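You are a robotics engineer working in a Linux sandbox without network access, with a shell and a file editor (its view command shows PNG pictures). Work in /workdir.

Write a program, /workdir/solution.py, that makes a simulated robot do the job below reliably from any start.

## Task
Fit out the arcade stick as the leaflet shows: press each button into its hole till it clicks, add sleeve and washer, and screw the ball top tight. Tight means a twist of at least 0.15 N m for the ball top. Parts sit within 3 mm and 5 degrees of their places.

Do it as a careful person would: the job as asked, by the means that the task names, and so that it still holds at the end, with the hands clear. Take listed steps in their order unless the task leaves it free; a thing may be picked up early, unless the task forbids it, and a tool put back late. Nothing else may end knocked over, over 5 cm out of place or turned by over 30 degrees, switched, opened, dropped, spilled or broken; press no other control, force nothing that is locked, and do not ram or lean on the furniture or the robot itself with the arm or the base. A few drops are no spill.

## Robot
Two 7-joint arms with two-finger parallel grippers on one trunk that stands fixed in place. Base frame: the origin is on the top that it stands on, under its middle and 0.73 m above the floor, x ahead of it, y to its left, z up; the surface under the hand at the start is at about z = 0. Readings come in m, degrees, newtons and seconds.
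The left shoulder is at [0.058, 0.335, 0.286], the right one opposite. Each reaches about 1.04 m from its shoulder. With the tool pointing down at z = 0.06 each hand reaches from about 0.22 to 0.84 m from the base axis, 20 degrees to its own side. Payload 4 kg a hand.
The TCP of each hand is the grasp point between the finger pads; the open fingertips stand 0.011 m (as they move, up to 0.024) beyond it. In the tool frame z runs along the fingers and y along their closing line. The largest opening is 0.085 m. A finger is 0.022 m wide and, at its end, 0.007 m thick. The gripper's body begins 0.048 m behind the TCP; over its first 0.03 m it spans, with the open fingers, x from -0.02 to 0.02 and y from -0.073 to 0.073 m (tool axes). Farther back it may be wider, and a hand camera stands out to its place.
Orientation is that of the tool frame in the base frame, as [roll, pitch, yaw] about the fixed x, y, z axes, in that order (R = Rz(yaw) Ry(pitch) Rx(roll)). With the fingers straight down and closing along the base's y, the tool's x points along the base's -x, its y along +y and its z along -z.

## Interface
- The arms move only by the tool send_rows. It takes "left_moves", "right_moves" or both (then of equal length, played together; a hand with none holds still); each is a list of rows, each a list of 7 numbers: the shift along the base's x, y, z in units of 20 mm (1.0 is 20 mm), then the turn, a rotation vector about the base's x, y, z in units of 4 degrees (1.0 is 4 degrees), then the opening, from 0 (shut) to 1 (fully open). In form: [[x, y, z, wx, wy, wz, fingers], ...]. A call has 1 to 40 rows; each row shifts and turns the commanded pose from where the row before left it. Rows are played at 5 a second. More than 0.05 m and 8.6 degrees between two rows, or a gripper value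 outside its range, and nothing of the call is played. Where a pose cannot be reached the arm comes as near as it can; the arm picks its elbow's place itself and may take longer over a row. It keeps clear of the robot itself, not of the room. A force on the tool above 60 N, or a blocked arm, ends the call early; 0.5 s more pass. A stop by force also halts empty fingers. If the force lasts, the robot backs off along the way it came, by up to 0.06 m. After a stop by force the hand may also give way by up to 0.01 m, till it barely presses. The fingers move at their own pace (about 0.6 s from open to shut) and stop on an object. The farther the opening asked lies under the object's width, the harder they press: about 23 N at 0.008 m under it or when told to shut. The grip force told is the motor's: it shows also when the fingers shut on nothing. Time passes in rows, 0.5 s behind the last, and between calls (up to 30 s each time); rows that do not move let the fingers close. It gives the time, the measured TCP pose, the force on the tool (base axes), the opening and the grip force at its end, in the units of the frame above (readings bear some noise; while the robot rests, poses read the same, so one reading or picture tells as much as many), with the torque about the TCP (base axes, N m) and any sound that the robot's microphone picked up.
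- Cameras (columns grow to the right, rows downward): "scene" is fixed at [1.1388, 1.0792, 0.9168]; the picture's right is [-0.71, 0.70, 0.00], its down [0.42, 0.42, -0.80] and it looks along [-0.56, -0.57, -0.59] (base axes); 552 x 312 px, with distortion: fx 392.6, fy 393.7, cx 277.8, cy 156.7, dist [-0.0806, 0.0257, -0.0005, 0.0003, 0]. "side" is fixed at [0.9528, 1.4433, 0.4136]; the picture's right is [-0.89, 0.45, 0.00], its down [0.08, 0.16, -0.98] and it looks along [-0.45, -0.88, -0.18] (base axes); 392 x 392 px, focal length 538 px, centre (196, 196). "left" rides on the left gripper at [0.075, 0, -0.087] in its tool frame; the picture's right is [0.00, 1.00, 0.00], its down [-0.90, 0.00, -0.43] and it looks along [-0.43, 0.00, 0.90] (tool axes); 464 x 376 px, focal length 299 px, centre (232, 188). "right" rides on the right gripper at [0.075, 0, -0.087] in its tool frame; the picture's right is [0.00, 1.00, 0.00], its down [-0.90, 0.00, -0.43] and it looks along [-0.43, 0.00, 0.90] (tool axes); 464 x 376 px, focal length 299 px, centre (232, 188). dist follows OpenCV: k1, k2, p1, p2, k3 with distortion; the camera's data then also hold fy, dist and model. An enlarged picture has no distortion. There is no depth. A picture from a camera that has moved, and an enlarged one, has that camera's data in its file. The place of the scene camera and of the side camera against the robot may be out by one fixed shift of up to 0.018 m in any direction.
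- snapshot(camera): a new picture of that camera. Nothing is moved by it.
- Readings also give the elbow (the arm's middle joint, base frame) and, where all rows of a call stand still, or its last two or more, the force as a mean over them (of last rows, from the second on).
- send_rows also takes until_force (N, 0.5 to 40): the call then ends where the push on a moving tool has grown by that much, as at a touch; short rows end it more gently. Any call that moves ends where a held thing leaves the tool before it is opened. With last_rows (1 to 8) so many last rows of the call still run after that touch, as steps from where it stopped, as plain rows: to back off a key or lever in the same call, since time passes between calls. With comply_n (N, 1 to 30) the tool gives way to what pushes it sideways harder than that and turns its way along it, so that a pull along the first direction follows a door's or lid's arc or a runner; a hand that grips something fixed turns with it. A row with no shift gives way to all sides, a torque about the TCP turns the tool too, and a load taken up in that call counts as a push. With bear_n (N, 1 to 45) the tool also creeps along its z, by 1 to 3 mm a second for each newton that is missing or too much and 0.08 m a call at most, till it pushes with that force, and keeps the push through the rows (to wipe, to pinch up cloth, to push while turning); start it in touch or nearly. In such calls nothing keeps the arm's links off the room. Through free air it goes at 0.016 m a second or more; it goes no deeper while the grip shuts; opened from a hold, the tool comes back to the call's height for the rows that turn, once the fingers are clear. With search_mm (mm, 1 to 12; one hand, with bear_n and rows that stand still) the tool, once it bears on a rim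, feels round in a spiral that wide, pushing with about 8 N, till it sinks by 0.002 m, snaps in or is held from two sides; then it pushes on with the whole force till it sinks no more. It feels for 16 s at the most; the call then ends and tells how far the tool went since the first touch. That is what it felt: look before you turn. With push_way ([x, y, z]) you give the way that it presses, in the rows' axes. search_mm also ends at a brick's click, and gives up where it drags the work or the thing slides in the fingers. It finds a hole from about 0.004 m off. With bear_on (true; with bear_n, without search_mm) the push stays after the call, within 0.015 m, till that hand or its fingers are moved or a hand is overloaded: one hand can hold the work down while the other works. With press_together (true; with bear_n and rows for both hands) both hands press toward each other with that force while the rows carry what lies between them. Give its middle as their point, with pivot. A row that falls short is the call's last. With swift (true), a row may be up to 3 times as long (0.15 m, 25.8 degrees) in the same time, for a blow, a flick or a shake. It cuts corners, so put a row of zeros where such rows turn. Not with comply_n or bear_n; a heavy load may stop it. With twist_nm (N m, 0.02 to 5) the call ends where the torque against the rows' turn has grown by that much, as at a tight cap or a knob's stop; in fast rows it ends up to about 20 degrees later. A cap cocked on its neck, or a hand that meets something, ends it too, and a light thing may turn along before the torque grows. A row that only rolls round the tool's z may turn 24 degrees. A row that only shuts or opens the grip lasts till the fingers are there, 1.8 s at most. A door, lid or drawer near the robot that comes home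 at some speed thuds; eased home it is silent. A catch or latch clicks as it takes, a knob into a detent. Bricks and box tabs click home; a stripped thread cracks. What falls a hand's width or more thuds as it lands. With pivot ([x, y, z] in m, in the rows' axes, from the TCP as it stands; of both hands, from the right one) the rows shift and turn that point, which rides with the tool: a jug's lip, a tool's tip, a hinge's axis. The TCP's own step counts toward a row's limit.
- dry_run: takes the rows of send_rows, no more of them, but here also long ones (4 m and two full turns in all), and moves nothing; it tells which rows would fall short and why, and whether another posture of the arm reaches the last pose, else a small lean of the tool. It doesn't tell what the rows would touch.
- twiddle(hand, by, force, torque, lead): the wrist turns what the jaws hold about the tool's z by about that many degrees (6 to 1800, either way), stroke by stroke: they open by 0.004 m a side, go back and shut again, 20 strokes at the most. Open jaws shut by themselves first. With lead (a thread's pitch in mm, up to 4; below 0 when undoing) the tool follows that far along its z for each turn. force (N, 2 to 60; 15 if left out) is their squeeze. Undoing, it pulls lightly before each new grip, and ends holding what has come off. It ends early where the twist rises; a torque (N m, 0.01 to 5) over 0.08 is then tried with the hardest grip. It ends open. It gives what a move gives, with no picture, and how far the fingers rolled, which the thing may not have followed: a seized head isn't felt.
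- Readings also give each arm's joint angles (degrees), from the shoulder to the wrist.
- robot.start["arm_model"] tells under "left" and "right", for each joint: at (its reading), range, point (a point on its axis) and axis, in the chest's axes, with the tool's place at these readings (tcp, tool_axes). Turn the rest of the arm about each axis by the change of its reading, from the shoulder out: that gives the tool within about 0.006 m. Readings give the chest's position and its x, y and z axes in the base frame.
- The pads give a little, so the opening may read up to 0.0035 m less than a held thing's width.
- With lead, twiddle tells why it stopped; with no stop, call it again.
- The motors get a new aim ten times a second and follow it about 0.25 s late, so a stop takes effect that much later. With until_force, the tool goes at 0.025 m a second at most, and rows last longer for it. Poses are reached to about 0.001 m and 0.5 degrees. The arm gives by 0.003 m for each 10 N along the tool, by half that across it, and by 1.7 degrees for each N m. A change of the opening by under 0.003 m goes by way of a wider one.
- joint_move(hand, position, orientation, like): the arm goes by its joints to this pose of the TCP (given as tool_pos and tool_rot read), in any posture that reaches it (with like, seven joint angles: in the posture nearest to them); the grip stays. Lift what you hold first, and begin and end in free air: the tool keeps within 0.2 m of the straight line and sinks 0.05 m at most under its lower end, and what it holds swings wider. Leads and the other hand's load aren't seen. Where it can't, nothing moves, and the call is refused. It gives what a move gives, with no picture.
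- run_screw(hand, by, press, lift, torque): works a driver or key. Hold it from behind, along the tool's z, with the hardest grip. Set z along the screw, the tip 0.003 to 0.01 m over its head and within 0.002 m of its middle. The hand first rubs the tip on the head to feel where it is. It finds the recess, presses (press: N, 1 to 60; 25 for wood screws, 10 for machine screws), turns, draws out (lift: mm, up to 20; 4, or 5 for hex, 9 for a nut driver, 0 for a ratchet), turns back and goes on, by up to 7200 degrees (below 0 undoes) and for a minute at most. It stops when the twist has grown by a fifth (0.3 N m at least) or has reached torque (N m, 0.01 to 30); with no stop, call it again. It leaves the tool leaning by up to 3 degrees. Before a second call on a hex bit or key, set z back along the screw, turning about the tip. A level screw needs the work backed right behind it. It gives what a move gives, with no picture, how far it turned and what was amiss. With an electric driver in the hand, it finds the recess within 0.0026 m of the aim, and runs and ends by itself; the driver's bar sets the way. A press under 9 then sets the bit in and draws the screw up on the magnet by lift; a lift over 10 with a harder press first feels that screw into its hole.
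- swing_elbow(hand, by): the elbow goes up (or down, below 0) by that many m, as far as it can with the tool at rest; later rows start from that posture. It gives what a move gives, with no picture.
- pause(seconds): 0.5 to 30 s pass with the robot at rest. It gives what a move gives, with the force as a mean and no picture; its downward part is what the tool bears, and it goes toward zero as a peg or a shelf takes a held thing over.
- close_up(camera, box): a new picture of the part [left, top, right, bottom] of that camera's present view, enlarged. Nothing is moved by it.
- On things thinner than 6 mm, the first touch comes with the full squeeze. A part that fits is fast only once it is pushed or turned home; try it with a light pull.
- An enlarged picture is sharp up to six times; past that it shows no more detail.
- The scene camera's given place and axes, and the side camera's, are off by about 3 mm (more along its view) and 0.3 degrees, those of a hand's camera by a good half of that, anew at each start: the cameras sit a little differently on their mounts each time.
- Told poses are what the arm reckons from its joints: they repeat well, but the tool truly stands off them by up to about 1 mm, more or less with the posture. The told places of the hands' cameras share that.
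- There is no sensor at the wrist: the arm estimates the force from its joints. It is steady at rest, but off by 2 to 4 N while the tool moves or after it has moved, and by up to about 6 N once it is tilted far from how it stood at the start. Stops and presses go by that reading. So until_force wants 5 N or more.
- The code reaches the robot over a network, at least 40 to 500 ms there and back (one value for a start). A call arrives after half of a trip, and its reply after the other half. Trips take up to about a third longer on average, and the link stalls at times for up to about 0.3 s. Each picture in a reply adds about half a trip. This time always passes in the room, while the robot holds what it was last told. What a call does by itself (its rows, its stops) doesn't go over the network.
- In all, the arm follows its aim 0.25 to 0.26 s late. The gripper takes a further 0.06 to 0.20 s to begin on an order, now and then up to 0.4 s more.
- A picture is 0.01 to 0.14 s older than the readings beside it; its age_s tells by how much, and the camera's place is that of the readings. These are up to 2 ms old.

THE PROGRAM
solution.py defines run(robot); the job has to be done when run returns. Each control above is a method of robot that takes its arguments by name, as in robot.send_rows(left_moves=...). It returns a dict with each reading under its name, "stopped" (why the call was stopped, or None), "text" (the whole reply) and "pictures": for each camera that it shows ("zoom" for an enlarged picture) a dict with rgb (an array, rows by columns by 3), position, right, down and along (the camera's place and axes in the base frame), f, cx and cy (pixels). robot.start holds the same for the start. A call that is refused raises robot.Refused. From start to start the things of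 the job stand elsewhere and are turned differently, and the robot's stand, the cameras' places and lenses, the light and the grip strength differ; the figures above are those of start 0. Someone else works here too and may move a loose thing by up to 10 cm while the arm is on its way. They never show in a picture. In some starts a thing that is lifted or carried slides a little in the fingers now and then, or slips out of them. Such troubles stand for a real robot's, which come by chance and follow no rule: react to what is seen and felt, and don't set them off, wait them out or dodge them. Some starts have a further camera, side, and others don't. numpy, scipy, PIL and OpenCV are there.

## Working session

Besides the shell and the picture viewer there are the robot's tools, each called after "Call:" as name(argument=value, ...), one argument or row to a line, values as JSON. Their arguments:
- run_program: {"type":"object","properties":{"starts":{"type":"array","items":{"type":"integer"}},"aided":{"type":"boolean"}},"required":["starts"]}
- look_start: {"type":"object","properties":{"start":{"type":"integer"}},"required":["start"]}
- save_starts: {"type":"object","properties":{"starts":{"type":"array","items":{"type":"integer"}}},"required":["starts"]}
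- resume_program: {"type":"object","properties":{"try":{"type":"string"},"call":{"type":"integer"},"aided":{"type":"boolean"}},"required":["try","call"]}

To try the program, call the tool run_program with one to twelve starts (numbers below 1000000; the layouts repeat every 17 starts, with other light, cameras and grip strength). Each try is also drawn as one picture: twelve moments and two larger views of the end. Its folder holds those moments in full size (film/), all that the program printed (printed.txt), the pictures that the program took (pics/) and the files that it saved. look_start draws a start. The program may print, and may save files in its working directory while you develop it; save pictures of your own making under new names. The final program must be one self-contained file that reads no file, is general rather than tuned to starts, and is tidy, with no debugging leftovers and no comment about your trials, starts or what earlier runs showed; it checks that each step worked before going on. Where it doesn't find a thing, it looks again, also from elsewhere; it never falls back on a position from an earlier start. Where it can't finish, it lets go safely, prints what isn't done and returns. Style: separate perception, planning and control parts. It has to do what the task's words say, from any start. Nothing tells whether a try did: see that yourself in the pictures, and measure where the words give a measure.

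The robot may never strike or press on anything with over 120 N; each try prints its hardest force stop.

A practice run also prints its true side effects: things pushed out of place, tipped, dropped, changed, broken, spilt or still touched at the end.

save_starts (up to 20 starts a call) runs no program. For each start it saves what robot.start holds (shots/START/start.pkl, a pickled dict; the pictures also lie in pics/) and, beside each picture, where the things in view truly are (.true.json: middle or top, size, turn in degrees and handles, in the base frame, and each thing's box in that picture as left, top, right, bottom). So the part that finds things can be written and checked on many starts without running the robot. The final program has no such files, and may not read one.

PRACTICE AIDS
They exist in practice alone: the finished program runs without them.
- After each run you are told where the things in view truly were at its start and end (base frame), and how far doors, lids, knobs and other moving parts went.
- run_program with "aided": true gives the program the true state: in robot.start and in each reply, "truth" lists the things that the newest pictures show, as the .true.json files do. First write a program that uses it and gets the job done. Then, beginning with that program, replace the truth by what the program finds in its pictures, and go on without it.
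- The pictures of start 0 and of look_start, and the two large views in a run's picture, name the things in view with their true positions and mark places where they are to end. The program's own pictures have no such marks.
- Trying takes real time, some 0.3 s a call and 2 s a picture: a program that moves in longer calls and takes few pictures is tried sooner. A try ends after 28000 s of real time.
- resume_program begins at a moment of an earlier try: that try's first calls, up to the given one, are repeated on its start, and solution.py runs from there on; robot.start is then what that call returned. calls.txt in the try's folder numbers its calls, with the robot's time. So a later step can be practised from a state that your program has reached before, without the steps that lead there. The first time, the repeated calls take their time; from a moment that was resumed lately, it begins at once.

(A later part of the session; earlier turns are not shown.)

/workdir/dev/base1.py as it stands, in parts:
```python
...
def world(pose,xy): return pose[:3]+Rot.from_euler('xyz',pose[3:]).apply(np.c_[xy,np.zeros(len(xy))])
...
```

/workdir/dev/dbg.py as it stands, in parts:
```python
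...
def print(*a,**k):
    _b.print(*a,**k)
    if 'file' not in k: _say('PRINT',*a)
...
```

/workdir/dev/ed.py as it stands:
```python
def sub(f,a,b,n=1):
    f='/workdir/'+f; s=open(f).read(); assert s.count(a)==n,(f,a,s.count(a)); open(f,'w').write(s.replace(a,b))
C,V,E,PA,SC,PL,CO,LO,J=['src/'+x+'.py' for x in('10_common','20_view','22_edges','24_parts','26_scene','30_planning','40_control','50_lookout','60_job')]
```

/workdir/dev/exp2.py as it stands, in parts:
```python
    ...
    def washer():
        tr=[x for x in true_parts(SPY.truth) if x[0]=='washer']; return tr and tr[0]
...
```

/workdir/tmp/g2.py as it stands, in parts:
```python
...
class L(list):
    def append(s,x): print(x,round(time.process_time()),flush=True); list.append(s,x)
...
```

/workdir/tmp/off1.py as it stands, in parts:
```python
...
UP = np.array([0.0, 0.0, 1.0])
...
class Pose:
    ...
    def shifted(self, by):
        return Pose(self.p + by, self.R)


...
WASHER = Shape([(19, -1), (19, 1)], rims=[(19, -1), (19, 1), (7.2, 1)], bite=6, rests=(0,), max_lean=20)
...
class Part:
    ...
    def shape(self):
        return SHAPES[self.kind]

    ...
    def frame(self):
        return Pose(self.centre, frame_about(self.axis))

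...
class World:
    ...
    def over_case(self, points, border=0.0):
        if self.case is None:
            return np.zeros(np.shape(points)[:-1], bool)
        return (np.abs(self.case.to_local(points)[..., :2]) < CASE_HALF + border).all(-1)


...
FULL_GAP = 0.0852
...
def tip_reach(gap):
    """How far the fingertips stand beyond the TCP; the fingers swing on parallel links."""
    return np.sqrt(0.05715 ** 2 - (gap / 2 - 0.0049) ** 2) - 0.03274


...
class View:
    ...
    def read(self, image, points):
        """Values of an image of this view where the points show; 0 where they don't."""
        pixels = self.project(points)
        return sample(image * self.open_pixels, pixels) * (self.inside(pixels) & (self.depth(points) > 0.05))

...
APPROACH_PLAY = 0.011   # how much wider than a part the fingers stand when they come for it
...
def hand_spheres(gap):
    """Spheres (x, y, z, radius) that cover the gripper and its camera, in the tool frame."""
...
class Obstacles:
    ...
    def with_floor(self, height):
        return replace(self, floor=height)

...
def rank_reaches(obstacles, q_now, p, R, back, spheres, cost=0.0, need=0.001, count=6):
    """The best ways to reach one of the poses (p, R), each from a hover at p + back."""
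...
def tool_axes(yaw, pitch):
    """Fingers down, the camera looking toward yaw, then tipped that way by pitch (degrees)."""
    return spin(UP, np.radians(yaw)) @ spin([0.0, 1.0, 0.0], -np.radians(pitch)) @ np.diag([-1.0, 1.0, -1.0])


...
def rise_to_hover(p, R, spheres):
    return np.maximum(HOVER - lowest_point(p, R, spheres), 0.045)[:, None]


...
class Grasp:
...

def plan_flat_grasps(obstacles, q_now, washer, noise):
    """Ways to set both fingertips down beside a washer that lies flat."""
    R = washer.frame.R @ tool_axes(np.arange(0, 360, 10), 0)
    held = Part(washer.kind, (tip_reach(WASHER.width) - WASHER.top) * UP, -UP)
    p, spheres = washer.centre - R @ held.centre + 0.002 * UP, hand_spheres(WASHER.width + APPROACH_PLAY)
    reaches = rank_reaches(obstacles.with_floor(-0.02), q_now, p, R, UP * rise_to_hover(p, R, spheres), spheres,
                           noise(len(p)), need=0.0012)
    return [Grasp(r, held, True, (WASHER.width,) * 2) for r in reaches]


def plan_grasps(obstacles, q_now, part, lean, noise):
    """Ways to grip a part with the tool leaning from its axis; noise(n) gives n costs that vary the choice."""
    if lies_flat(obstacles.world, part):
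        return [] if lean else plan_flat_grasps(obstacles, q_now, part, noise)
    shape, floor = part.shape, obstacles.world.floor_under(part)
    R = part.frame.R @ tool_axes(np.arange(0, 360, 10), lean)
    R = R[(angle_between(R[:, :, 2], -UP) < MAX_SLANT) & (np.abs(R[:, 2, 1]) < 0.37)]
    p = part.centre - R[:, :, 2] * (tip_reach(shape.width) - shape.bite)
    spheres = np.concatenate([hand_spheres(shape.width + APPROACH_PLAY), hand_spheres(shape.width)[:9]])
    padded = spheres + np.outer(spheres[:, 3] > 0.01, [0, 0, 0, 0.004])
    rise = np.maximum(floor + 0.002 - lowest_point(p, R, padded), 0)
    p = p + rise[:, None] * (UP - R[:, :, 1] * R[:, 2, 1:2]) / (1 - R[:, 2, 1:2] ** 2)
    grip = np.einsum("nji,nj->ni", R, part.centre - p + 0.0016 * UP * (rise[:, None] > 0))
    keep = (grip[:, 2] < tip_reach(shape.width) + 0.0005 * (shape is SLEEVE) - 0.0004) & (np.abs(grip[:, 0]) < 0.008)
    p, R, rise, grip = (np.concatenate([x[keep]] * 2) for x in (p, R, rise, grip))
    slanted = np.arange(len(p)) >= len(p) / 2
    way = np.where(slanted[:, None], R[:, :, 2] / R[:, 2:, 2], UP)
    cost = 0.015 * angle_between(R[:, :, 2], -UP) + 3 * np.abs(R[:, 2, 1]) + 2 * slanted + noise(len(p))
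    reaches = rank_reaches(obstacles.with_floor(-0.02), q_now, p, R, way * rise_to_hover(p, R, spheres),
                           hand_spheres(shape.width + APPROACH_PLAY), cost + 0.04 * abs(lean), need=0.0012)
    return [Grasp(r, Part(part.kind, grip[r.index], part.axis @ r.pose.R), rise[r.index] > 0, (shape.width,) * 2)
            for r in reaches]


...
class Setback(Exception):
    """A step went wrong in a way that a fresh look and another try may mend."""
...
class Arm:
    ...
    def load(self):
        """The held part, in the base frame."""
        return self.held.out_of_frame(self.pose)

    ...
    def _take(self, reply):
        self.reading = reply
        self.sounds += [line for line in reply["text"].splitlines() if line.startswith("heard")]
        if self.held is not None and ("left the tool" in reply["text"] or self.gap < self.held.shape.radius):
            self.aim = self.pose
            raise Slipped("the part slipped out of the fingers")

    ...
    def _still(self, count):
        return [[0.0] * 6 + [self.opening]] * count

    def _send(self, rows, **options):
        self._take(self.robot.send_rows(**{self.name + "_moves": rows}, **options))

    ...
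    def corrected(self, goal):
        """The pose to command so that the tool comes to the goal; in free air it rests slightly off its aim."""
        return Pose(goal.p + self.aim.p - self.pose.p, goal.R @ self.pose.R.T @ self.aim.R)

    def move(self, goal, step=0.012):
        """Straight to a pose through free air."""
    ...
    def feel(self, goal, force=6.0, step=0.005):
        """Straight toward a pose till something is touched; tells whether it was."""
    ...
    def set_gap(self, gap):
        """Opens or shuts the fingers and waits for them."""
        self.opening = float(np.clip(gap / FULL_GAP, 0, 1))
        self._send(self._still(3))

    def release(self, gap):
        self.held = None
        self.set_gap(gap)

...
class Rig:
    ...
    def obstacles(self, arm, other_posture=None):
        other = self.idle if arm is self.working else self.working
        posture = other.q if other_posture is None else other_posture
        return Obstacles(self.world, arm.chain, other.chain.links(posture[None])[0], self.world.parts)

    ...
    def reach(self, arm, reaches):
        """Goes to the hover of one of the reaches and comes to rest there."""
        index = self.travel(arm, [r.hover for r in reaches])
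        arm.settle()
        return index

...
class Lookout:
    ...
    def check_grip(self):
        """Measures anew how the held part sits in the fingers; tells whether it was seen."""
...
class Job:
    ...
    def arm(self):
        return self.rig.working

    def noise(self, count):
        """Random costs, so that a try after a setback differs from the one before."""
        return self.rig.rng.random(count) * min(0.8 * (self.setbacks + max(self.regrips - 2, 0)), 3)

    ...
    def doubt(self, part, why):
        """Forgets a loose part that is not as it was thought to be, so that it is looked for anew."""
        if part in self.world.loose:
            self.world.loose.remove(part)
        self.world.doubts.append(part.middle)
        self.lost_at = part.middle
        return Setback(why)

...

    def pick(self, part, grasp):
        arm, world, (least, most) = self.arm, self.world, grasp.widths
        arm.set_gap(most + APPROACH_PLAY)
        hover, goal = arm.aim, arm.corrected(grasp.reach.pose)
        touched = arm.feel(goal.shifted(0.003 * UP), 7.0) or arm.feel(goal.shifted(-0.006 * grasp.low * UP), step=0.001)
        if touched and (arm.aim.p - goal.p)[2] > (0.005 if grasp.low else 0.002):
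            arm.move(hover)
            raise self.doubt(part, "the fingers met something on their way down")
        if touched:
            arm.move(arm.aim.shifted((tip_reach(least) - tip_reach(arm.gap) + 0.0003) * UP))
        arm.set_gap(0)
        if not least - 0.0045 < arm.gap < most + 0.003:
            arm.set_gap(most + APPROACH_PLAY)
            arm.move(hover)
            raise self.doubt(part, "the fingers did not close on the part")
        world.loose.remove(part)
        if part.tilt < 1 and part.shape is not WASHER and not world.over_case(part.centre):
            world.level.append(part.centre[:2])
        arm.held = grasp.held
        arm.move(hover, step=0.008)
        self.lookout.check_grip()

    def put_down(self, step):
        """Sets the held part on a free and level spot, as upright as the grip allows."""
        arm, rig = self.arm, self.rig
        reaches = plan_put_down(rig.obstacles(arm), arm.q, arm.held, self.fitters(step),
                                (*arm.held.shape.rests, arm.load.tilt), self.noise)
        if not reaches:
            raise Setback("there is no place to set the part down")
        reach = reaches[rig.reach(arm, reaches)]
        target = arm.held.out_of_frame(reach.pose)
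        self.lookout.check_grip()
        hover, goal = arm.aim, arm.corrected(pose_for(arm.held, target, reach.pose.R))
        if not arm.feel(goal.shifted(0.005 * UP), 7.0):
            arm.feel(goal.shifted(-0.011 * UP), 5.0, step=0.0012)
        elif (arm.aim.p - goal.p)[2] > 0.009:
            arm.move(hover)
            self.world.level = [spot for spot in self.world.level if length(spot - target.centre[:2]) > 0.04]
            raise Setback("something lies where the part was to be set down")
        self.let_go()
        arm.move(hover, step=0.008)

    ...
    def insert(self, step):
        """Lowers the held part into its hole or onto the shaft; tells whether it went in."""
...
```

```bash
cd /workdir && python3 - <<'P'
import sys,re; sys.path.insert(0,'dev')
from ed import *
s=open(PL).read()
a=s.index('def plan_flat_grasps'); b=s.index('def plan_grasps')
s=s[:a]+'''def plan_flat_grasps(obstacles, q_now, washer, lean, noise):
    """Ways to set a corner of each fingertip down beside a washer that lies flat."""
    R, axis = washer.frame.R @ tool_axes(np.arange(0, 360, 10), lean), UP @ tool_axes(0, lean)
    held = Part(washer.kind, np.array([-0.008 * np.sign(axis[0]), 0, tip_reach(WASHER.width) + 0.0003]), axis)
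    p, spheres = washer.centre - R @ held.centre, hand_spheres(WASHER.width + APPROACH_PLAY)
    reaches = rank_reaches(obstacles.with_floor(-0.02), q_now, p, R, UP * rise_to_hover(p, R, spheres), spheres,
                           noise(len(p)), need=0.0012)
    return [Grasp(r, held, True, (WASHER.width,) * 2) for r in reaches]


'''+s[b:]
open(PL,'w').write(s)
sub(PL,"return [] if lean else plan_flat_grasps(obstacles, q_now, part, noise)","return plan_flat_grasps(obstacles, q_now, part, lean, noise) if 15 < abs(lean) < 25 else []")
sub(CO,'''    def release(self, gap):''','''    def ease_shut(self, gap):
        """Shuts the fingers slowly to an opening, for a light grip."""
        openings = np.linspace(self.opening, gap / FULL_GAP, 25)
        self.opening = float(openings[-1])
        self._send([[0.0] * 6 + [float(opening)] for opening in openings] + self._still(2))

    def release(self, gap):''')
sub(CO,'''        if self.held is not None and ("left the tool" in reply["text"] or self.gap < self.held.shape.radius):
''','''        if self.held is not None and ("left the tool" in reply["text"] or self.gap < self.held.shape.radius
                                      or reply[self.name + "_gripper_force"] < 1):
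''')
s=open(J).read()
a=s.index('    def pick(self'); b=s.index('    def put_down(self')
s=s[:a]+'''    def pick(self, part, grasp):
        """Takes a part up. A washer with no room under it gets a light grip, as a hard one rides over its edge."""
        arm, world, (least, most) = self.arm, self.world, grasp.widths
        lightly = part.shape is WASHER and grasp.low
        arm.set_gap(most + APPROACH_PLAY)
        hover, goal = arm.aim, arm.corrected(grasp.reach.pose)
        touched = arm.feel(goal.shifted(0.003 * UP), 7.0) or arm.feel(goal.shifted(-0.009 * grasp.low * UP), step=0.001)
        if touched and (arm.aim.p - goal.p)[2] > (0.005 if grasp.low else 0.002):
            arm.move(hover)
            raise self.doubt(part, "the fingers met something on their way down")
        if lightly:
            arm.move(arm.aim.shifted(-0.001 * UP))
            arm.ease_shut(WASHER.width - 0.006)
        else:
            if touched:
                arm.move(arm.aim.shifted((tip_reach(least) - tip_reach(arm.gap) + 0.0003) * UP))
            arm.set_gap(0)
        if not least - (0.0028 if lightly else 0.0045) < arm.gap < most + 0.003:
            arm.set_gap(most + APPROACH_PLAY)
            arm.move(hover)
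            why = "the fingers did not close on the part"
            raise Setback(why) if lightly else self.doubt(part, why)
        world.loose.remove(part)
        if part.tilt < 1 and part.shape is not WASHER and not world.over_case(part.centre):
            world.level.append(part.centre[:2])
        arm.held = grasp.held
        arm.move(hover, step=0.004 if lightly else 0.008)
        self.lookout.check_grip()

'''+s[b:]
open(J,'w').write(s)
P
grep -h -o "gap [0-9.]*" runs/017_start36/calls.log | sort | uniq -c | sort -rn | head -3
python3 - <<'P'
# lowest grip force while something was held, in earlier full runs
import pickle,glob
for f in sorted(glob.glob('/workdir/runs/01[78]_*/log.pkl')):
    d=pickle.load(open(f,'rb'))
    v=[(p['reading']['left_gripper_force'],p['reading']['left_finger_gap']) for p in d['pics'] if 0.008<p['reading']['left_finger_gap']<0.040]
    print(f.split('/')[3],len(v),sorted(v)[:3])
P
cat src/24_parts.py src/26_scene.py
```

```text
     75 gap 0.0
     42 gap 0.0329
     23 gap 0.0851
017_start35 72 [(0.0, 0.0177), (0.0, 0.0185), (0.0, 0.0185)]
017_start36 67 [(0.0, 0.0177), (0.0, 0.0177), (0.0, 0.0177)]
017_start37 26 [(0.5, 0.0226), (34.1, 0.0331), (34.1, 0.0331)]
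017_start40 69 [(0.0, 0.0182), (0.0, 0.0182), (0.0, 0.0182)]
017_start45 82 [(0.1, 0.0183), (0.1, 0.0183), (0.1, 0.0183)]
017_start46 61 [(0.1, 0.0179), (0.1, 0.0179), (0.1, 0.0179)]
018_start42 89 [(0.0, 0.0179), (0.0, 0.0179), (0.0, 0.0179)]
018_start43 177 [(0.0, 0.018), (0.0, 0.018), (0.0, 0.018)]
018_start44 31 [(38.9, 0.0328), (39.3, 0.0328), (39.4, 0.0328)]
018_start47 90 [(0.0, 0.0184), (0.0, 0.0184), (0.0, 0.0184)]
018_start49 114 [(0.0, 0.0175), (0.0, 0.0175), (0.0, 0.0175)]
018_start50 319 [(0.0, 0.0175), (0.0, 0.0175), (0.0, 0.0175)]
018_start51 107 [(0.0, 0.0396), (0.0, 0.0396), (0.2, 0.0396)]
# Hues from and to, in degrees, and the least saturation.
HUES = dict(red=(-14, 12, 0.5), ball=(-14, 12, 0.5), start=(13, 27, 0.68), yellow=(35, 66, 0.55),
            green=(100, 170, 0.25), blue=(195, 255, 0.25))
CLOTH_HUE = (23, 37, 0.62)


def hsv(rgb):
    return cv2.split(cv2.cvtColor(np.asarray(rgb, np.float32) + 3, cv2.COLOR_RGB2HSV))


def ramp(value, zero, one):
    return np.clip((value - zero) / (one - zero), 0, 1)


def hue_map(rgb, low, high, least):
    hue, saturation, _ = hsv(rgb)
    return ((hue - low) % 360 < high - low) * ramp(saturation, least - 0.06, least + 0.06)


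def colour_maps(view, pixel):
    """For each kind, how well each pixel has its colour and stands out, from 0 to 1; pixel is a pixel's width."""
    rgb = cv2.GaussianBlur(view.rgb, (0, 0), 0.7)
    small = cv2.resize(rgb, None, fx=pixel / 0.003, fy=pixel / 0.003, interpolation=cv2.INTER_AREA)
    usual = cv2.medianBlur(np.pad(small.astype(np.uint8), ((13, 13), (13, 13), (0, 0)), "reflect"), 27)
    usual = cv2.resize(usual[13:-13, 13:-13], tuple(view.size)).astype(np.float32)
    unusual = ramp(np.abs(np.log((rgb + 10) / (usual + 10))).max(2), 0.1, 0.3)
    maps = {kind: hue_map(rgb, *hues) * unusual for kind, hues in HUES.items()}
    (_, saturation, value), (_, usual_saturation, usual_value) = hsv(rgb), hsv(usual)
    pale = np.maximum(ramp(saturation / (usual_saturation + 0.01), 0.85, 0.6) * ramp(value / usual_value, 0.55, 0.9),
                      ramp(rgb.min(2) / usual_value, 1.3, 1.8))
    dark = ramp(value / usual_value, 0.7, 0.3) * ramp(saturation - usual_saturation, 0.35, 0.0)
    blue, usual_blue = (np.log((image[..., 2] + 10) / (image[..., 0] + 10)) for image in (rgb, usual))
    grey_on_blue = (ramp(usual_blue - blue, 0.08, 0.25) * ramp(usual_blue, 0.0, 0.12) * ramp(saturation, 0.36, 0.24)
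                    * ramp(value / usual_value, 1.9, 1.3))
    black = np.maximum(dark, grey_on_blue)
    return dict(maps, white=pale, sleeve=black, washer=black)


def spot_parts(view, height):
    """For each kind, the places at about this height where the picture has a blob of its colour, the best first."""
    pixel = view.pixel_width(view.on_plane(view.centre, height * UP))
    if not 0 < pixel < 0.004:
        return {}
    ring = circle(np.zeros(3), UP, 0.03, 0.015)[0][:, :2] / pixel
    spots = {}
    for kind, colour in colour_maps(view, pixel).items():
        size = 0.5 * SHAPES[kind].radius / pixel
        blobs = cv2.GaussianBlur(colour * view.open_pixels, (0, 0), size)
        peaks = np.argwhere((blobs == ndimage.maximum_filter(blobs, int(3 * size))) & (blobs > 0.2))[:, ::-1]
        around = np.sort(sample(cv2.GaussianBlur(colour, (0, 0), size), peaks[:, None] + ring), 1)[:, -5:].mean(1)
        strength = sample(blobs, peaks) - around
        order = [k for k in np.argsort(-strength) if strength[k] > 0.17 and view.inside(peaks[k], 0.012 / pixel)]
        spots[kind] = [p for p in view.on_plane(peaks[order], height * UP) if 0.1 < view.depth(p) < 0.7]
    return spots


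def edge_field(rgb):
    """Complex numbers whose size tells how sure an edge is there, and whose angle is twice that of its normal."""
    gx, gy = colour_slopes(rgb, 0.7)
    slope = gx + 1j * gy
    return ndimage.gaussian_filter(np.sum(slope ** 2, 2) / (np.sum(np.abs(slope) ** 2, 2) + 0.04 ** 2), 1.0)


def spot_washers(view, world):
    """Places on the table or the panel where the picture shows both rims of a washer, the best first."""
    middle = view.on_plane(view.centre, np.zeros(3))
    grid = table_grid(middle - 0.32, middle + 0.32, 0.001)
    grid[..., 2] = np.where(world.over_case(grid), PANEL_HEIGHT, MAT_THICKNESS) + 0.003
    edges = edge_field(sample(view.rgb, view.project(grid))) * view.read(np.ones_like(view.open_pixels), grid)
    offsets = np.arange(-22, 23) + 1j * np.arange(-22, 23)[:, None]

    def round_edges(radius, width=1.0):
        band = np.exp(-((np.abs(offsets) - radius) / width) ** 2)
        return fftconvolve(edges, band / band.sum() * np.exp(-2j * np.angle(offsets)), "same").real

    outer, inner = 1000 * WASHER.rims[1:, 0]
    share = np.minimum(round_edges(outer), round_edges(inner)) - np.maximum(round_edges((outer + inner) / 2, 2.0), 0)
    peaks = (share == ndimage.maximum_filter(share, 15)) & (share > 0.26)
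    return list(grid[peaks][np.argsort(-share[peaks])])


def usual_axes(shape):
    """The ways in which a part rests on a flat floor: upright, leaning on an edge, lying or on its head."""
    axes = [UP]
    if shape is not BALL:
        axes += [direction(azimuth, 17) for azimuth in range(0, 360, 30)]
    if shape not in (BALL, WASHER):
        axes += [direction(azimuth, shape.rests[-1]) for azimuth in range(0, 360, 8)] + [-UP]
    return axes


# The ways in which a part may be propped up by something else or be caught in a hole.
ODD_AXES = [direction(azimuth, tilt) for tilt in (32, 48, 66, 106, 128, 152) for azimuth in range(0, 360, 15)]


def resting_guesses(view, kind, axes, near, floor):
    """Parts with these axes that rest on the floor and show where the point near does."""
    guesses = []
    for axis in axes:
        part = Part(kind, np.zeros(3), axis)
        middle = view.on_plane(view.project(near), (floor + part.middle[2] - part.lowest) * UP)
        guesses.append(Part(kind, middle - part.middle, axis))
    return guesses


def search_part(view, guesses, reach, colour):
    """Slides each guess across the picture by up to reach; gives those that fit best, the best first."""
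    pixel = view.pixel_width(guesses[0].middle)
    shrink = min(1.0, pixel / 0.0005)
    rgb, colour = (cv2.resize(x, None, fx=shrink, fy=shrink, interpolation=cv2.INTER_AREA) for x in (view.rgb, colour))
    edges, half = edge_field(rgb), int(reach * shrink / pixel)

    def patches(image, pixels):
        u, v = np.clip((pixels + 0.5) * shrink, 0, np.array(image.shape[::-1]) - 1).astype(int).T
        return np.lib.stride_tricks.sliding_window_view(np.pad(image, half), (2 * half + 1,) * 2)[v, u]

    found = []
    for guess in guesses:
        points, tangents = outline(guess, view, 0.002)
        if len(points) < 12:
            continue
        pixels = across_edges(view, points, tangents, np.array([0, 0.001]))[1]
        weights = shown_length(view, points, tangents)
        wanted = weights * (unit(pixels[:, 1] - pixels[:, 0]) @ [1, -1j]) ** 2
        match = np.tensordot(wanted, patches(edges, pixels[:, 0]), 1).real / np.sqrt(weights.sum())
        match += 2 * patches(colour, view.project(0.85 * points[::5] + 0.15 * guess.middle)).mean(0)
        row, column = np.unravel_index(match.argmax(), match.shape)
        there = view.project(guess.centre) + (np.array([column, row]) - half) / shrink
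        found.append((match.max(), Part(guess.kind, view.on_plane(there, guess.centre, view.axes[2]), guess.axis)))
    return [part for _, part in sorted(found, key=lambda pair: -pair[0])]


def colour_share(view, part, colour):
    """How much of a part's face in the picture has its colour."""
    points = outline(part, view, 0.002)[0]
    if len(points) < 12:
        return 0.0
    face = np.zeros(colour.shape, np.uint8)
    cv2.fillConvexPoly(face, cv2.convexHull(view.project(points).astype(np.int32)), 1)
    return np.average(colour, weights=face * view.open_pixels + 1e-9)


def match_part(view, guesses, reach, least=0.42, merit=Part.evidence, slack=0.006):
    """The part near one of the guesses whose edges the picture bears out best, if at least by that share."""
    if not view.inside(view.project(guesses[0].middle), -50) or not 0.04 < view.depth(guesses[0].middle) < 0.8:
        return None
    kind = guesses[0].kind
    ranked = search_part(view, guesses, reach, colour_maps(view, view.pixel_width(guesses[0].middle))[kind])
    tries = [p for p in ranked if p.tilt < 45][:3] + [p for p in ranked if p.tilt >= 45][:4]
    tries += [p for p in ranked if p.tilt < 1 and p not in tries]
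    parts = [refine_part([view], p, slack=slack) for p in tries]
    return max([p for p in parts if p.score > least], key=merit, default=None)


def looks_right(view, part, is_expected):
    """Whether a match has the colour of its kind. Gloss may turn black to grey, so a washer is told by its hole."""
    maps = colour_maps(view, view.pixel_width(part.middle))
    has_colour = colour_share(view, part, maps[part.kind]) > 0.25
    if part.kind in HUES:
        return has_colour
    is_plain = colour_share(view, part, np.max([maps[kind] for kind in ("red", "green", "blue", "yellow")], 0)) < 0.3
    if part.shape is WASHER:
        radius, height = WASHER.rims[-1]
        hole = circle(part.centre + height * part.axis, part.axis, radius, 0.001)
        _, misses, trust = edge_misses(view, *hole, 0.001)
        return is_plain and part.tilt < 38 and np.mean(trust * (np.abs(misses) < 0.0005)) > 0.4
    return has_colour and is_plain or part.shape is SLEEVE and is_expected and part.score > 0.6


def identify_part(view, kind, near, floor, hint=None, fallen=False):
    """The part that a close-up shows at a blob of the kind's colour, or None.

    hint is a pose to try as well. A part that may have fallen is also tried in odd attitudes, and partly sunk.
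    """
    kinds = next((pair for pair in (("red", "ball"), ("sleeve", "washer")) if kind in pair), (kind,))
    least = 0.42 if kind in HUES else 0.52
    parts = [match_part(view, resting_guesses(view, k, usual_axes(SHAPES[k]), near, floor), 0.016, least)
             for k in kinds]
    parts += [match_part(view, [hint], 0.008, least)] if hint else []
    if fallen and kind not in ("ball", "washer") and not any(p and p.score > 0.68 for p in parts):
        view.hidden_below = floor - 0.002
        parts += [match_part(view, resting_guesses(view, kind, ODD_AXES + [UP], near, floor - sunk), 0.016, 0.58)
                  for sunk in (0.0, 0.015)]
    return max([p for p in parts if p and looks_right(view, p, hint and hint.kind == p.kind)],
               key=lambda p: p.evidence(0.5), default=None)


def match_held(view, held):
    """Where the part sits in the fingers, in the tool frame, or None. It may have slid or swung between the pads."""
    guesses = [Part(held.kind, held.centre, turn([0, np.radians(swing), 0]) @ held.axis).out_of_frame(view.tool)
               for swing in ((0,) if held.shape is BALL else (0, 7, -7, 15, -15, 25, -25, 36, -36))]
    part = match_part(view, guesses, 0.008, 0.42 if held.kind in HUES else 0.5,
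                      lambda p: p.evidence() * (1 - 0.01 * angle_between(p.axis, guesses[0].axis)),
                      0.0015 if held.shape is SLEEVE else 0.006)
    return part and part.in_frame(view.tool)


def find_hole(view, ball):
    """The ball's axis, if its dark threaded hole shows in the picture, else None."""
    to_eye = unit(view.eye - ball.centre)
    tilts, azimuths = np.meshgrid(np.arange(1, 73, 1.5), np.arange(0, 360, 2))
    ways = direction(azimuths.ravel(), tilts.ravel()).T @ frame_about(to_eye).T
    across = unit(np.cross(ways, to_eye))
    red = cv2.GaussianBlur(view.rgb[..., 0], (0, 0), 1.0) + 8

    def redness(degrees):
        angles = np.linspace(0, 2 * np.pi, 10, endpoint=False)[:, None, None]
        out = np.cos(angles) * across + np.sin(angles) * np.cross(ways, across)
        points = ball.centre + BALL.radius * (0.94 * ways + np.sin(np.radians(degrees)) * out)
        return np.sort(sample(red, view.project(points)), 0)

    darkness = np.log(redness(14)[1] / np.maximum(redness(6)[-2], redness(2)[-1]))
    darkness *= view.sees(ball.centre + BALL.radius * ways, 0.004)
    if darkness.max() < 0.45:
        return None
    close = (darkness > 0.8 * darkness.max()) & (angle_between(ways, ways[darkness.argmax()]) < 10)
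    return -unit(ways[close].mean(0))
def place_pattern(evidence, grid, points, weights, yaws):
    """Tries a pattern of weighted points all over a grid at these yaws (degrees).

    evidence(points) gives what the pictures show at points in space. Returns (score, pose) for each yaw.
    """
    cell = grid[1, 0, 0] - grid[0, 0, 0]
    margin = int(length(points[:, :2]).max() / cell) + 2
    heights, layer = np.unique(points[:, 2].round(4), return_inverse=True)
    layers = [np.pad(evidence(grid + z * UP).astype(np.float32), margin) for z in heights]
    rows, columns = grid.shape[:2]
    found = []
    for yaw in yaws:
        R = turn(np.radians(yaw) * UP)
        score = np.zeros((rows, columns), np.float32)
        for k, (i, j), weight in zip(layer, np.rint((points @ R.T)[:, :2] / cell).astype(int) + margin, weights):
            cv2.scaleAdd(layers[k][i:i + rows, j:j + columns], float(weight), score, score)
        found.append((score.max() / np.abs(weights).sum(), Pose(grid.reshape(-1, 3)[score.argmax()], R)))
    return sorted(found, key=lambda pair: -pair[0])


def contrast(view, fine, coarse, full):
    """Brightness against the surroundings, from -1 to 1; a ratio of exp(full) counts in full."""
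    grey = np.log(view.rgb.min(2) + 10)
    return np.clip((cv2.GaussianBlur(grey, (0, 0), fine) - cv2.GaussianBlur(grey, (0, 0), coarse)) / full, -1, 1)


def leaflet_pattern(across, up):
    """Points on the leaflet, in its frame, so many mm apart, and how much brighter than the mean it is there."""
    u, v = (x.ravel() for x in np.meshgrid(np.arange(10, 420, across), np.arange(12, 260, up)))
    dark = sum(darkness * ((u > left) & (u < right) & (v > low) & (v < high))
               for left, right, low, high, darkness in LEAFLET_DRAWINGS)
    return (np.outer(u - 210, [1, 0, 0]) + np.outer(v, unit(LEAFLET_TOP))) / 1000, dark.mean() - dark


def find_leaflet(views):
    """The leaflet's rough frame, from its dark drawings on white, or None."""
    images = [contrast(view, 1.5, 14, 0.25) for view in views]

    def evidence(where):
        return sum(view.read(image, where) for view, image in zip(views, images))

    found = place_pattern(evidence, table_grid((-0.1, -0.7), (1.1, 1.0), 0.008), *leaflet_pattern(16, 18),
                          range(-180, 1, 3))
    score, pose = found[0]
    rival = next(s for s, other in found if angle_between(other.R[:, 0], pose.R[:, 0]) > 25)
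    return pose if score > 0.25 and score > 1.25 * rival else None


def refine_leaflet(view, frame):
    """The leaflet's frame near a rough one, from a closer picture."""
    points, weights = leaflet_pattern(9, 9)
    pixel = view.pixel_width(frame.p)
    image = contrast(view, 0.003 / pixel, 0.04 / pixel, 0.4)
    for reach, twist in ((0.045, 0.12), (0.008, 0.03)):
        shifts = table_grid((-reach, -reach), (1.01 * reach, 1.01 * reach), reach / 8).reshape(-1, 3)
        turns = spin(UP, np.linspace(-twist, twist, 7)) @ frame.R
        scores = np.array([view.read(image, frame.p + shifts[:, None] + points @ R.T) @ weights for R in turns])
        i, j = np.unravel_index(scores.argmax(), scores.shape)
        frame = Pose(frame.p + shifts[j], turns[i])
    return frame


def ring_points(spacing):
    """Points and tangents on the printed rings, in the case's frame, but not where two rings meet."""
    points, tangents = (np.concatenate(x) for x in zip(*(circle(np.r_[x, y, 0], UP, r, spacing) for x, y, r in RINGS)))
    apart = np.abs(length(points[:, None, :2] - RINGS[:, :2]) - RINGS[:, 2])
    keep = np.sort(apart, 1)[:, 1] > 0.003
    return points[keep], tangents[keep]


def guess_case(view):
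    """Rough frames of the case, from the white lines on its dark panel; the best first."""
    rings = ring_points(0.008)[0]
    rim = np.concatenate([np.linspace(a, b, 16) for a, b in (((-1, -1), (1, -1)), ((1, -1), (1, 1)),
                                                              ((1, 1), (-1, 1)), ((-1, 1), (-1, -1)))])
    flat = np.concatenate([rings[:, :2], rim * (CASE_HALF - 0.002), rim * (CASE_HALF - 0.009),
                           np.repeat(RINGS[2:, :2], 3, 0) + np.tile([[0.008, 0], [-0.004, 0.007], [-0.004, -0.007]], (8, 1))])
    weights = np.r_[np.ones(len(rings) + len(rim)), -np.ones(len(rim)), np.full(24, -2.0)]
    image = contrast(view, 1.5, 6, 0.3)
    below = view.on_plane(view.centre, PANEL_HEIGHT * UP)
    found = place_pattern(lambda where: view.read(image, where), table_grid(below - 0.36, below + 0.36, 0.003),
                          np.column_stack([flat, np.full(len(flat), PANEL_HEIGHT)]), weights, range(0, 360, 3))
    rival = next(pair for pair in found if angle_between(pair[1].R[:, 0], found[0][1].R[:, 0]) > 20)
    return [(score, pose.shifted(PANEL_HEIGHT * UP)) for score, pose in (found[0], rival)]


def ring_misses(view, case, width, covers):
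    """How far the white rings lie from where the case's frame puts them; covers are parts that may hide them."""
    points, tangents = ring_points(0.002)
    points, tangents = case.to_world(points), tangents @ case.R.T
    seen = view.sees(points, 0.003)
    for part in covers:
        seen &= ~behind_part(points, view.eye, part, -0.0006)
    offsets = np.linspace(-width - 0.001, width + 0.001, 29)
    normals, pixels = across_edges(view, points[seen], tangents[seen], offsets)
    pixel = view.pixel_width(case.p)
    lines = sample(contrast(view, max(0.7, 0.0003 / pixel), max(2.0, 0.0012 / pixel), 2.0), pixels)
    return (points[seen], normals, *nearest_peaks(lines, offsets, 0.02))


# How far a fit may move the case (shift and turn) and the camera on its mount (shift and turn).
FINDING = np.array([0.01, 0.01, 0.003, 0.03, 0.03, 0.1] + [1e-7] * 6)
TRACKING = np.array([0.004, 0.004, 0.0006, 0.003, 0.003, 0.01] + [1e-7] * 6)
CALIBRATING = np.r_[FINDING[:6], [0.002] * 3, [0.004] * 3]


def fit_case(views, case, mount, prior, covers=(), widths=(4, 3, 2, 1, 0.6)):
    """Moves the case, and the camera's mount if the prior lets it, till the rings lie on those in the pictures.

    Returns the case's frame, the mount and the share of the rings that was found.
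    """
    drift = np.zeros(12)
    for width in np.array(widths) / 1000:
        rows = []
        for view in views:
            view.remount(mount)
            points, normals, misses, trust = ring_misses(view, case, width, covers)
            rows.append(np.column_stack([normals, np.cross(points - case.p, normals), -normals @ view.axes.T,
                                         np.cross(points - view.eye, normals) @ view.axes.T, misses, trust]))
        rows = np.concatenate(rows)
        if len(rows) < (16 if prior is TRACKING else 100):
            return case, mount, 0.0
        step = robust_step(rows[:, :12], rows[:, 12], rows[:, 13], width / 4, prior, drift)
        drift += step
        case, mount = Pose(case.p + step[:3], turn(step[3:6]) @ case.R), mount + step[6:]
    return case, mount, np.mean(rows[:, 13] * (np.abs(rows[:, 12] - rows[:, :12] @ step) < 0.0004))


def find_case(view, mount):
    """The case's frame, if the picture shows its panel, else None."""
    for score, guess in guess_case(view):
        if score > 0.38:
            case, _, share = fit_case([view], guess, mount, FINDING)
            if share > 0.45:
                return case
    return None


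def map_table(view):
    """Masks on the grid TABLE: where cloth lies, where none does, and where the table is plain, hence level."""
    seen = view.sees(TABLE, 0.006) & (view.depth(TABLE) < 0.6)
    rgb = sample(cv2.GaussianBlur(view.rgb, (0, 0), 1.0), view.project(TABLE))
    cloth, saturation = ndimage.binary_opening((hue_map(rgb, *CLOTH_HUE) > 0.5) & seen, iterations=5), hsv(rgb)[1]
    if cloth.any():
        tinted = (hue_map(rgb, *CLOTH_HUE[:2], np.median(saturation[cloth]) - 0.11) > 0.5) & seen
        cloth = ndimage.binary_dilation(cloth, iterations=15, mask=ndimage.binary_opening(tinted))
        cloth = ndimage.binary_fill_holes(ndimage.binary_closing(cloth, iterations=3))
        cloth &= cloth.sum() * CELL ** 2 < Heap.AREAS[1]
    bare = seen & ~cloth & (cloth.any() | (saturation < CLOTH_HUE[2] - 0.1))
    slope = length(np.concatenate(colour_slopes(rgb, 0.5), 2))
    plain = seen & (slope < 0.06) & ~ndimage.binary_dilation(cloth, iterations=8)
    return cloth, bare, ndimage.binary_erosion(plain, np.ones((11, 11)))
```

```bash
cd /workdir && python3 - <<'P'
import pickle,glob
v=[]
for f in sorted(glob.glob('/workdir/runs/0[12]*_*/log.pkl')):
    try: d=pickle.load(open(f,'rb'))
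    except Exception as e: continue
    v+=[(p['reading']['left_gripper_force'],p['reading']['left_finger_gap'],f.split('/')[3],p['n']) for p in d['pics'] if 'left_finger_gap' in p['reading'] and any(a<p['reading']['left_finger_gap']<b for a,b in((0.009,0.0145),(0.024,0.028),(0.0322,0.0352)))and not f.split('/')[3].startswith(('019','020','021'))]
print(len(v),sorted(v)[:25])
P
cat src/20_view.py src/22_edges.py; awk 'length>120{print FILENAME": "FNR": "length}' src/*.py; python3 -m pyflakes --version 2>&1 | head -1
```

```text
1737 [(21.2, 0.0327, '018_start49', 605), (21.3, 0.0327, '018_start49', 599), (21.4, 0.0324, '018_start49', 802), (21.4, 0.0327, '018_start49', 194), (21.4, 0.0327, '018_start49', 627), (21.4, 0.0327, '018_start49', 628), (21.4, 0.0327, '018_start49', 715), (21.4, 0.0327, '018_start49', 716), (21.4, 0.0332, '018_start49', 1570), (21.4, 0.034, '018_start49', 1402), (21.4, 0.034, '018_start49', 1403), (21.5, 0.0273, '018_start49', 62), (21.5, 0.0324, '018_start49', 478), (21.5, 0.0327, '018_start49', 623), (21.5, 0.0327, '018_start49', 658), (21.5, 0.0327, '018_start49', 685), (21.5, 0.0335, '018_start49', 1418), (21.5, 0.0335, '018_start49', 1611), (21.5, 0.0335, '018_start49', 1612), (21.6, 0.0135, '018_start49', 924), (21.6, 0.0135, '018_start49', 925), (21.6, 0.0324, '018_start49', 417), (21.6, 0.0324, '018_start49', 418), (21.6, 0.0324, '018_start49', 497), (21.6, 0.0324, '018_start49', 574)]
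# ======================================================================================
# Perception
# ======================================================================================

class View:
    """A picture with its camera. For a hand's camera, tool and gap tell where the fingers are."""

    def __init__(self, picture, mount=np.zeros(6), tool=None, gap=None):
        self.picture, self.tool, self.gap = picture, tool, gap
        self.rgb = np.asarray(picture["rgb"], np.float32)
        self.focal = np.array([picture["f"], picture.get("fy", picture["f"])])
        self.centre = np.array([picture["cx"], picture["cy"]]) - 0.5
        self.distortion = picture.get("dist")
        self.size = np.array(self.rgb.shape[1::-1])
        self.hidden_below = -np.inf     # for a look at a part that is sunk into the panel
        self.remount(mount)

    def remount(self, mount):
        """Corrects the told place of the camera by a shift and a turn in its own axes."""
        told = np.array([self.picture[k] for k in ("right", "down", "along")])
        self.eye = self.picture["position"] + mount[:3] @ told
        self.axes = turn(mount[3:]) @ told

    def depth(self, points):
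        return (points - self.eye) @ self.axes[2]

    def project(self, points):
        x = (np.asarray(points) - self.eye) @ self.axes.T
        flat = x[..., :2] / np.maximum(x[..., 2:], 1e-3)
        if self.distortion is not None:
            r2 = np.minimum(np.sum(flat ** 2, -1, keepdims=True), 1.5)
            flat = flat * (1 + self.distortion[0] * r2 + self.distortion[1] * r2 ** 2)
        return self.centre + self.focal * flat

    def rays(self, pixels):
        flat = (np.asarray(pixels) - self.centre) / self.focal
        return self.axes[2] + flat @ self.axes[:2]

    def on_plane(self, pixels, point, normal=UP):
        rays = self.rays(pixels)
        return self.eye + rays * (((point - self.eye) @ normal) / (rays @ normal))[..., None]

    def inside(self, pixels, border=1.0):
        return ((pixels >= border) & (pixels <= self.size - 1 - border)).all(-1)

    def behind_fingers(self, points, pad=0.0):
        if self.tool is None:
            return np.zeros(np.shape(points)[:-1], bool)
        eye = self.tool.to_local(self.eye)
        way = self.tool.to_local(points) - eye + 1e-9
        hidden = np.zeros(way.shape[:-1], bool)
        for low, high in finger_boxes(self.gap):
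            a, b = (low - pad - eye) / way, (high + pad - eye) / way
            hidden |= np.minimum(a, b).max(-1) < np.minimum(np.maximum(a, b).min(-1), 1)
        return hidden

    def sees(self, points, pad=0.0):
        return ((self.depth(points) > 0.03) & self.inside(self.project(points))
                & (points[..., 2] > self.hidden_below) & ~self.behind_fingers(points, pad))

    def pixel_width(self, point):
        return self.depth(point) / self.focal[0]

    @cached_property
    def pixels(self):
        return np.stack(np.meshgrid(np.arange(self.size[0]), np.arange(self.size[1])), -1)

    @cached_property
    def open_pixels(self):
        """1 where the fingers leave the view free, else 0."""
        hidden = self.behind_fingers(self.eye + 0.3 * self.rays(self.pixels[2::4, 2::4]), 0.003)
        return cv2.resize((~hidden).astype(np.float32), tuple(self.size), interpolation=cv2.INTER_NEAREST)

    def read(self, image, points):
        """Values of an image of this view where the points show; 0 where they don't."""
        pixels = self.project(points)
        return sample(image * self.open_pixels, pixels) * (self.inside(pixels) & (self.depth(points) > 0.05))

    @cached_property
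    def slopes(self):
        return colour_slopes(self.rgb, 1.0)

    @cached_property
    def grain(self):
        """The slope that noise and texture reach."""
        return 0.004 + 1.5 * np.median(length(np.concatenate(self.slopes, 2)))


def sample(image, pixels):
    """Values of an image at pixel places given as an array of shape (..., 2)."""
    flat = np.asarray(pixels, np.float32).reshape(-1, 2)
    count = len(flat)
    flat = np.resize(flat, (count // 1024 + 1, 1024, 2)) if count else np.zeros((1, 1024, 2), np.float32)
    values = cv2.remap(image, flat[..., 0], flat[..., 1], cv2.INTER_LINEAR, borderMode=cv2.BORDER_REPLICATE)
    return values.reshape((-1,) + image.shape[2:])[:count].reshape(np.shape(pixels)[:-1] + image.shape[2:])


def circle(centre, axis, radius, spacing):
    """Points on a circle, and its tangents there."""
    angles = np.linspace(0, 2 * np.pi, max(12, int(2 * np.pi * radius / spacing)), endpoint=False)
    out = np.column_stack([np.cos(angles), np.sin(angles)]) @ frame_about(axis)[:, :2].T
    return centre + radius * out, np.cross(axis, out)


def behind_part(points, eye, part, shrink=0.0001):
    """Which points the part hides from the eye."""
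    if part.shape is BALL:
        return segment_distance(part.centre, points, eye) < BALL.radius - shrink
    start, way = part.frame.to_local(points), (eye - points) @ part.frame.R + 1e-9
    nearest = -np.sum(start[:, :2] * way[:, :2], 1) / np.sum(way[:, :2] ** 2, 1)
    hidden = np.zeros(len(points), bool)
    for a, b in part.shape.walls:
        ends = np.sort((np.array([a[1] + 2e-5, b[1] - 2e-5]) - start[:, 2:]) / way[:, 2:])
        t = np.clip(nearest, np.maximum(ends[:, 0], 0), ends[:, 1])
        hidden |= (t >= 0) & (t < 1) & (length(start[:, :2] + t[:, None] * way[:, :2]) < min(a[0], b[0]) - shrink)
    return hidden


def outline(part, view, spacing):
    """Points and tangents of the edges of a part that the view can see."""
    to_eye = view.eye - part.centre
    if part.shape is BALL:
        share = BALL.radius / length(to_eye)
        pieces = [circle(part.centre + to_eye * share ** 2, unit(to_eye), BALL.radius * np.sqrt(1 - share ** 2), spacing)]
    else:
        pieces = [circle(part.centre + h * part.axis, part.axis, r, spacing) for r, h in part.shape.rims]
        across = to_eye - part.axis * (to_eye @ part.axis)
        for (r, low), (other_r, high) in part.shape.walls:
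            if r == other_r and high - low > 0.002 and length(across) > 3 * r:
                foreshortened = (high - low) * length(across) / length(to_eye)
                heights = np.linspace(low, high, int(foreshortened / spacing) + 2)[1:-1, None]
                share = r / length(across)
                for side in (-1, 1):
                    out = share * unit(across) + side * np.sqrt(1 - share ** 2) * np.cross(part.axis, unit(across))
                    pieces.append((part.centre + r * out + heights * part.axis, np.tile(part.axis, (len(heights), 1))))
    points, tangents = (np.concatenate(x) for x in zip(*pieces))
    seen = ~behind_part(points, view.eye, part) & view.sees(points, 0.001)
    return points[seen], tangents[seen]


def colour_slopes(rgb, blur):
    """Slopes along x and y of the three colours, on a scale on which shade makes little difference."""
    image = cv2.GaussianBlur(np.log(rgb + 14), (0, 0), blur)
    grey = image.mean(2, keepdims=True)
    image = grey + 2 * (image - grey)
    return [cv2.Sobel(image, -1, *order, scale=1 / 8) for order in ((1, 0), (0, 1))]


def across_edges(view, points, tangents, offsets):
    """For each point on a curve: the direction across the curve, and the pixels at these offsets along it."""
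    normals = unit(np.cross(points - view.eye, tangents))
    return normals, view.project(points[:, None] + offsets[:, None] * normals[:, None])


def shown_length(view, points, tangents):
    return length(np.cross(unit(points - view.eye), tangents))


def nearest_peaks(strength, offsets, floor):
    """For each row of strengths: the offset of the peak that best fits, and how far to trust it."""
    left, middle, right = strength[:, :-2], strength[:, 1:-1], strength[:, 2:]
    trust = np.where((middle > left) & (middle >= right), middle ** 2 / (middle ** 2 + floor ** 2), 0)
    merit = trust * np.abs(middle) ** 0.25 * np.exp(-1.5 * (offsets[1:-1] / offsets[-1]) ** 2)
    best = np.arange(len(strength)), merit.argmax(1)
    left, middle, right = left[best], middle[best], right[best]
    fraction = np.clip(0.5 * (right - left) / np.maximum(2 * middle - left - right, 1e-9), -0.5, 0.5)
    return offsets[1:-1][best[1]] + fraction * (offsets[1] - offsets[0]), trust[best] * (middle > 0)


def robust_step(jacobian, misses, trust, scale, prior, drift):
    """A least-squares step that heeds large misses little and keeps the sum of steps near zero."""
    step = np.zeros(len(prior))
    for _ in range(4):
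        weights = trust / (1 + ((misses - jacobian @ step) / scale) ** 2) / (3 * scale) ** 2
        normal = (jacobian.T * weights) @ jacobian + np.diag(prior ** -2.0)
        step = np.linalg.solve(normal, jacobian.T @ (weights * misses) - drift / prior ** 2)
    return step


def edge_misses(view, points, tangents, width):
    """How far the nearest colour edge lies from each point of a curve."""
    offsets = np.linspace(-width, width, 25)
    normals, pixels = across_edges(view, points, tangents, offsets)
    way = unit(pixels[:, -1] - pixels[:, 0])[:, None, None]
    gx, gy = (sample(slope, pixels) for slope in view.slopes)
    across, along = (np.sum(g ** 2, -1) for g in (gx * way[..., 0] + gy * way[..., 1],
                                                   gy * way[..., 0] - gx * way[..., 1]))
    misses, trust = nearest_peaks(np.sqrt(np.maximum(across - 3 * along, 0)), offsets, view.grain)
    return normals, misses, trust


def refine_part(views, part, widths=(1.6, 1.2, 0.8, 0.6, 0.4), slack=0.006, tilt_slack=0.15):
    """Moves a part till its edges lie on those in the pictures. Widths are search ranges in mm."""
    drift, prior = np.zeros(6), np.repeat([slack, tilt_slack], 3)
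    for width in np.array(widths) / 1000:
        rows = []
        for view in views:
            points, tangents = outline(part, view, 0.001)
            if len(points) > 20:
                normals, misses, trust = edge_misses(view, points, tangents, width)
                rows.append(np.column_stack([normals, np.cross(points - part.centre, normals), misses, trust,
                                             shown_length(view, points, tangents)]))
        if not rows:
            return Part(part.kind, part.centre, part.axis)
        rows = np.concatenate(rows)
        step = robust_step(rows[:, :6], rows[:, 6], rows[:, 7] * rows[:, 8], width / 3, prior, drift)
        drift += step
        part = Part(part.kind, part.centre + step[:3], turn(step[3:]) @ part.axis)
    hits = rows[:, 7] * np.exp(-((rows[:, 6] - rows[:, :6] @ step) / 0.00025) ** 2)
    part.score, part.shown = np.average(hits, weights=rows[:, 8]), rows[:, 8].sum() / len(views)
    return part


src/22_edges.py: 27: 122
src/26_scene.py: 77: 126
python3.13: No module named pyflakes
```

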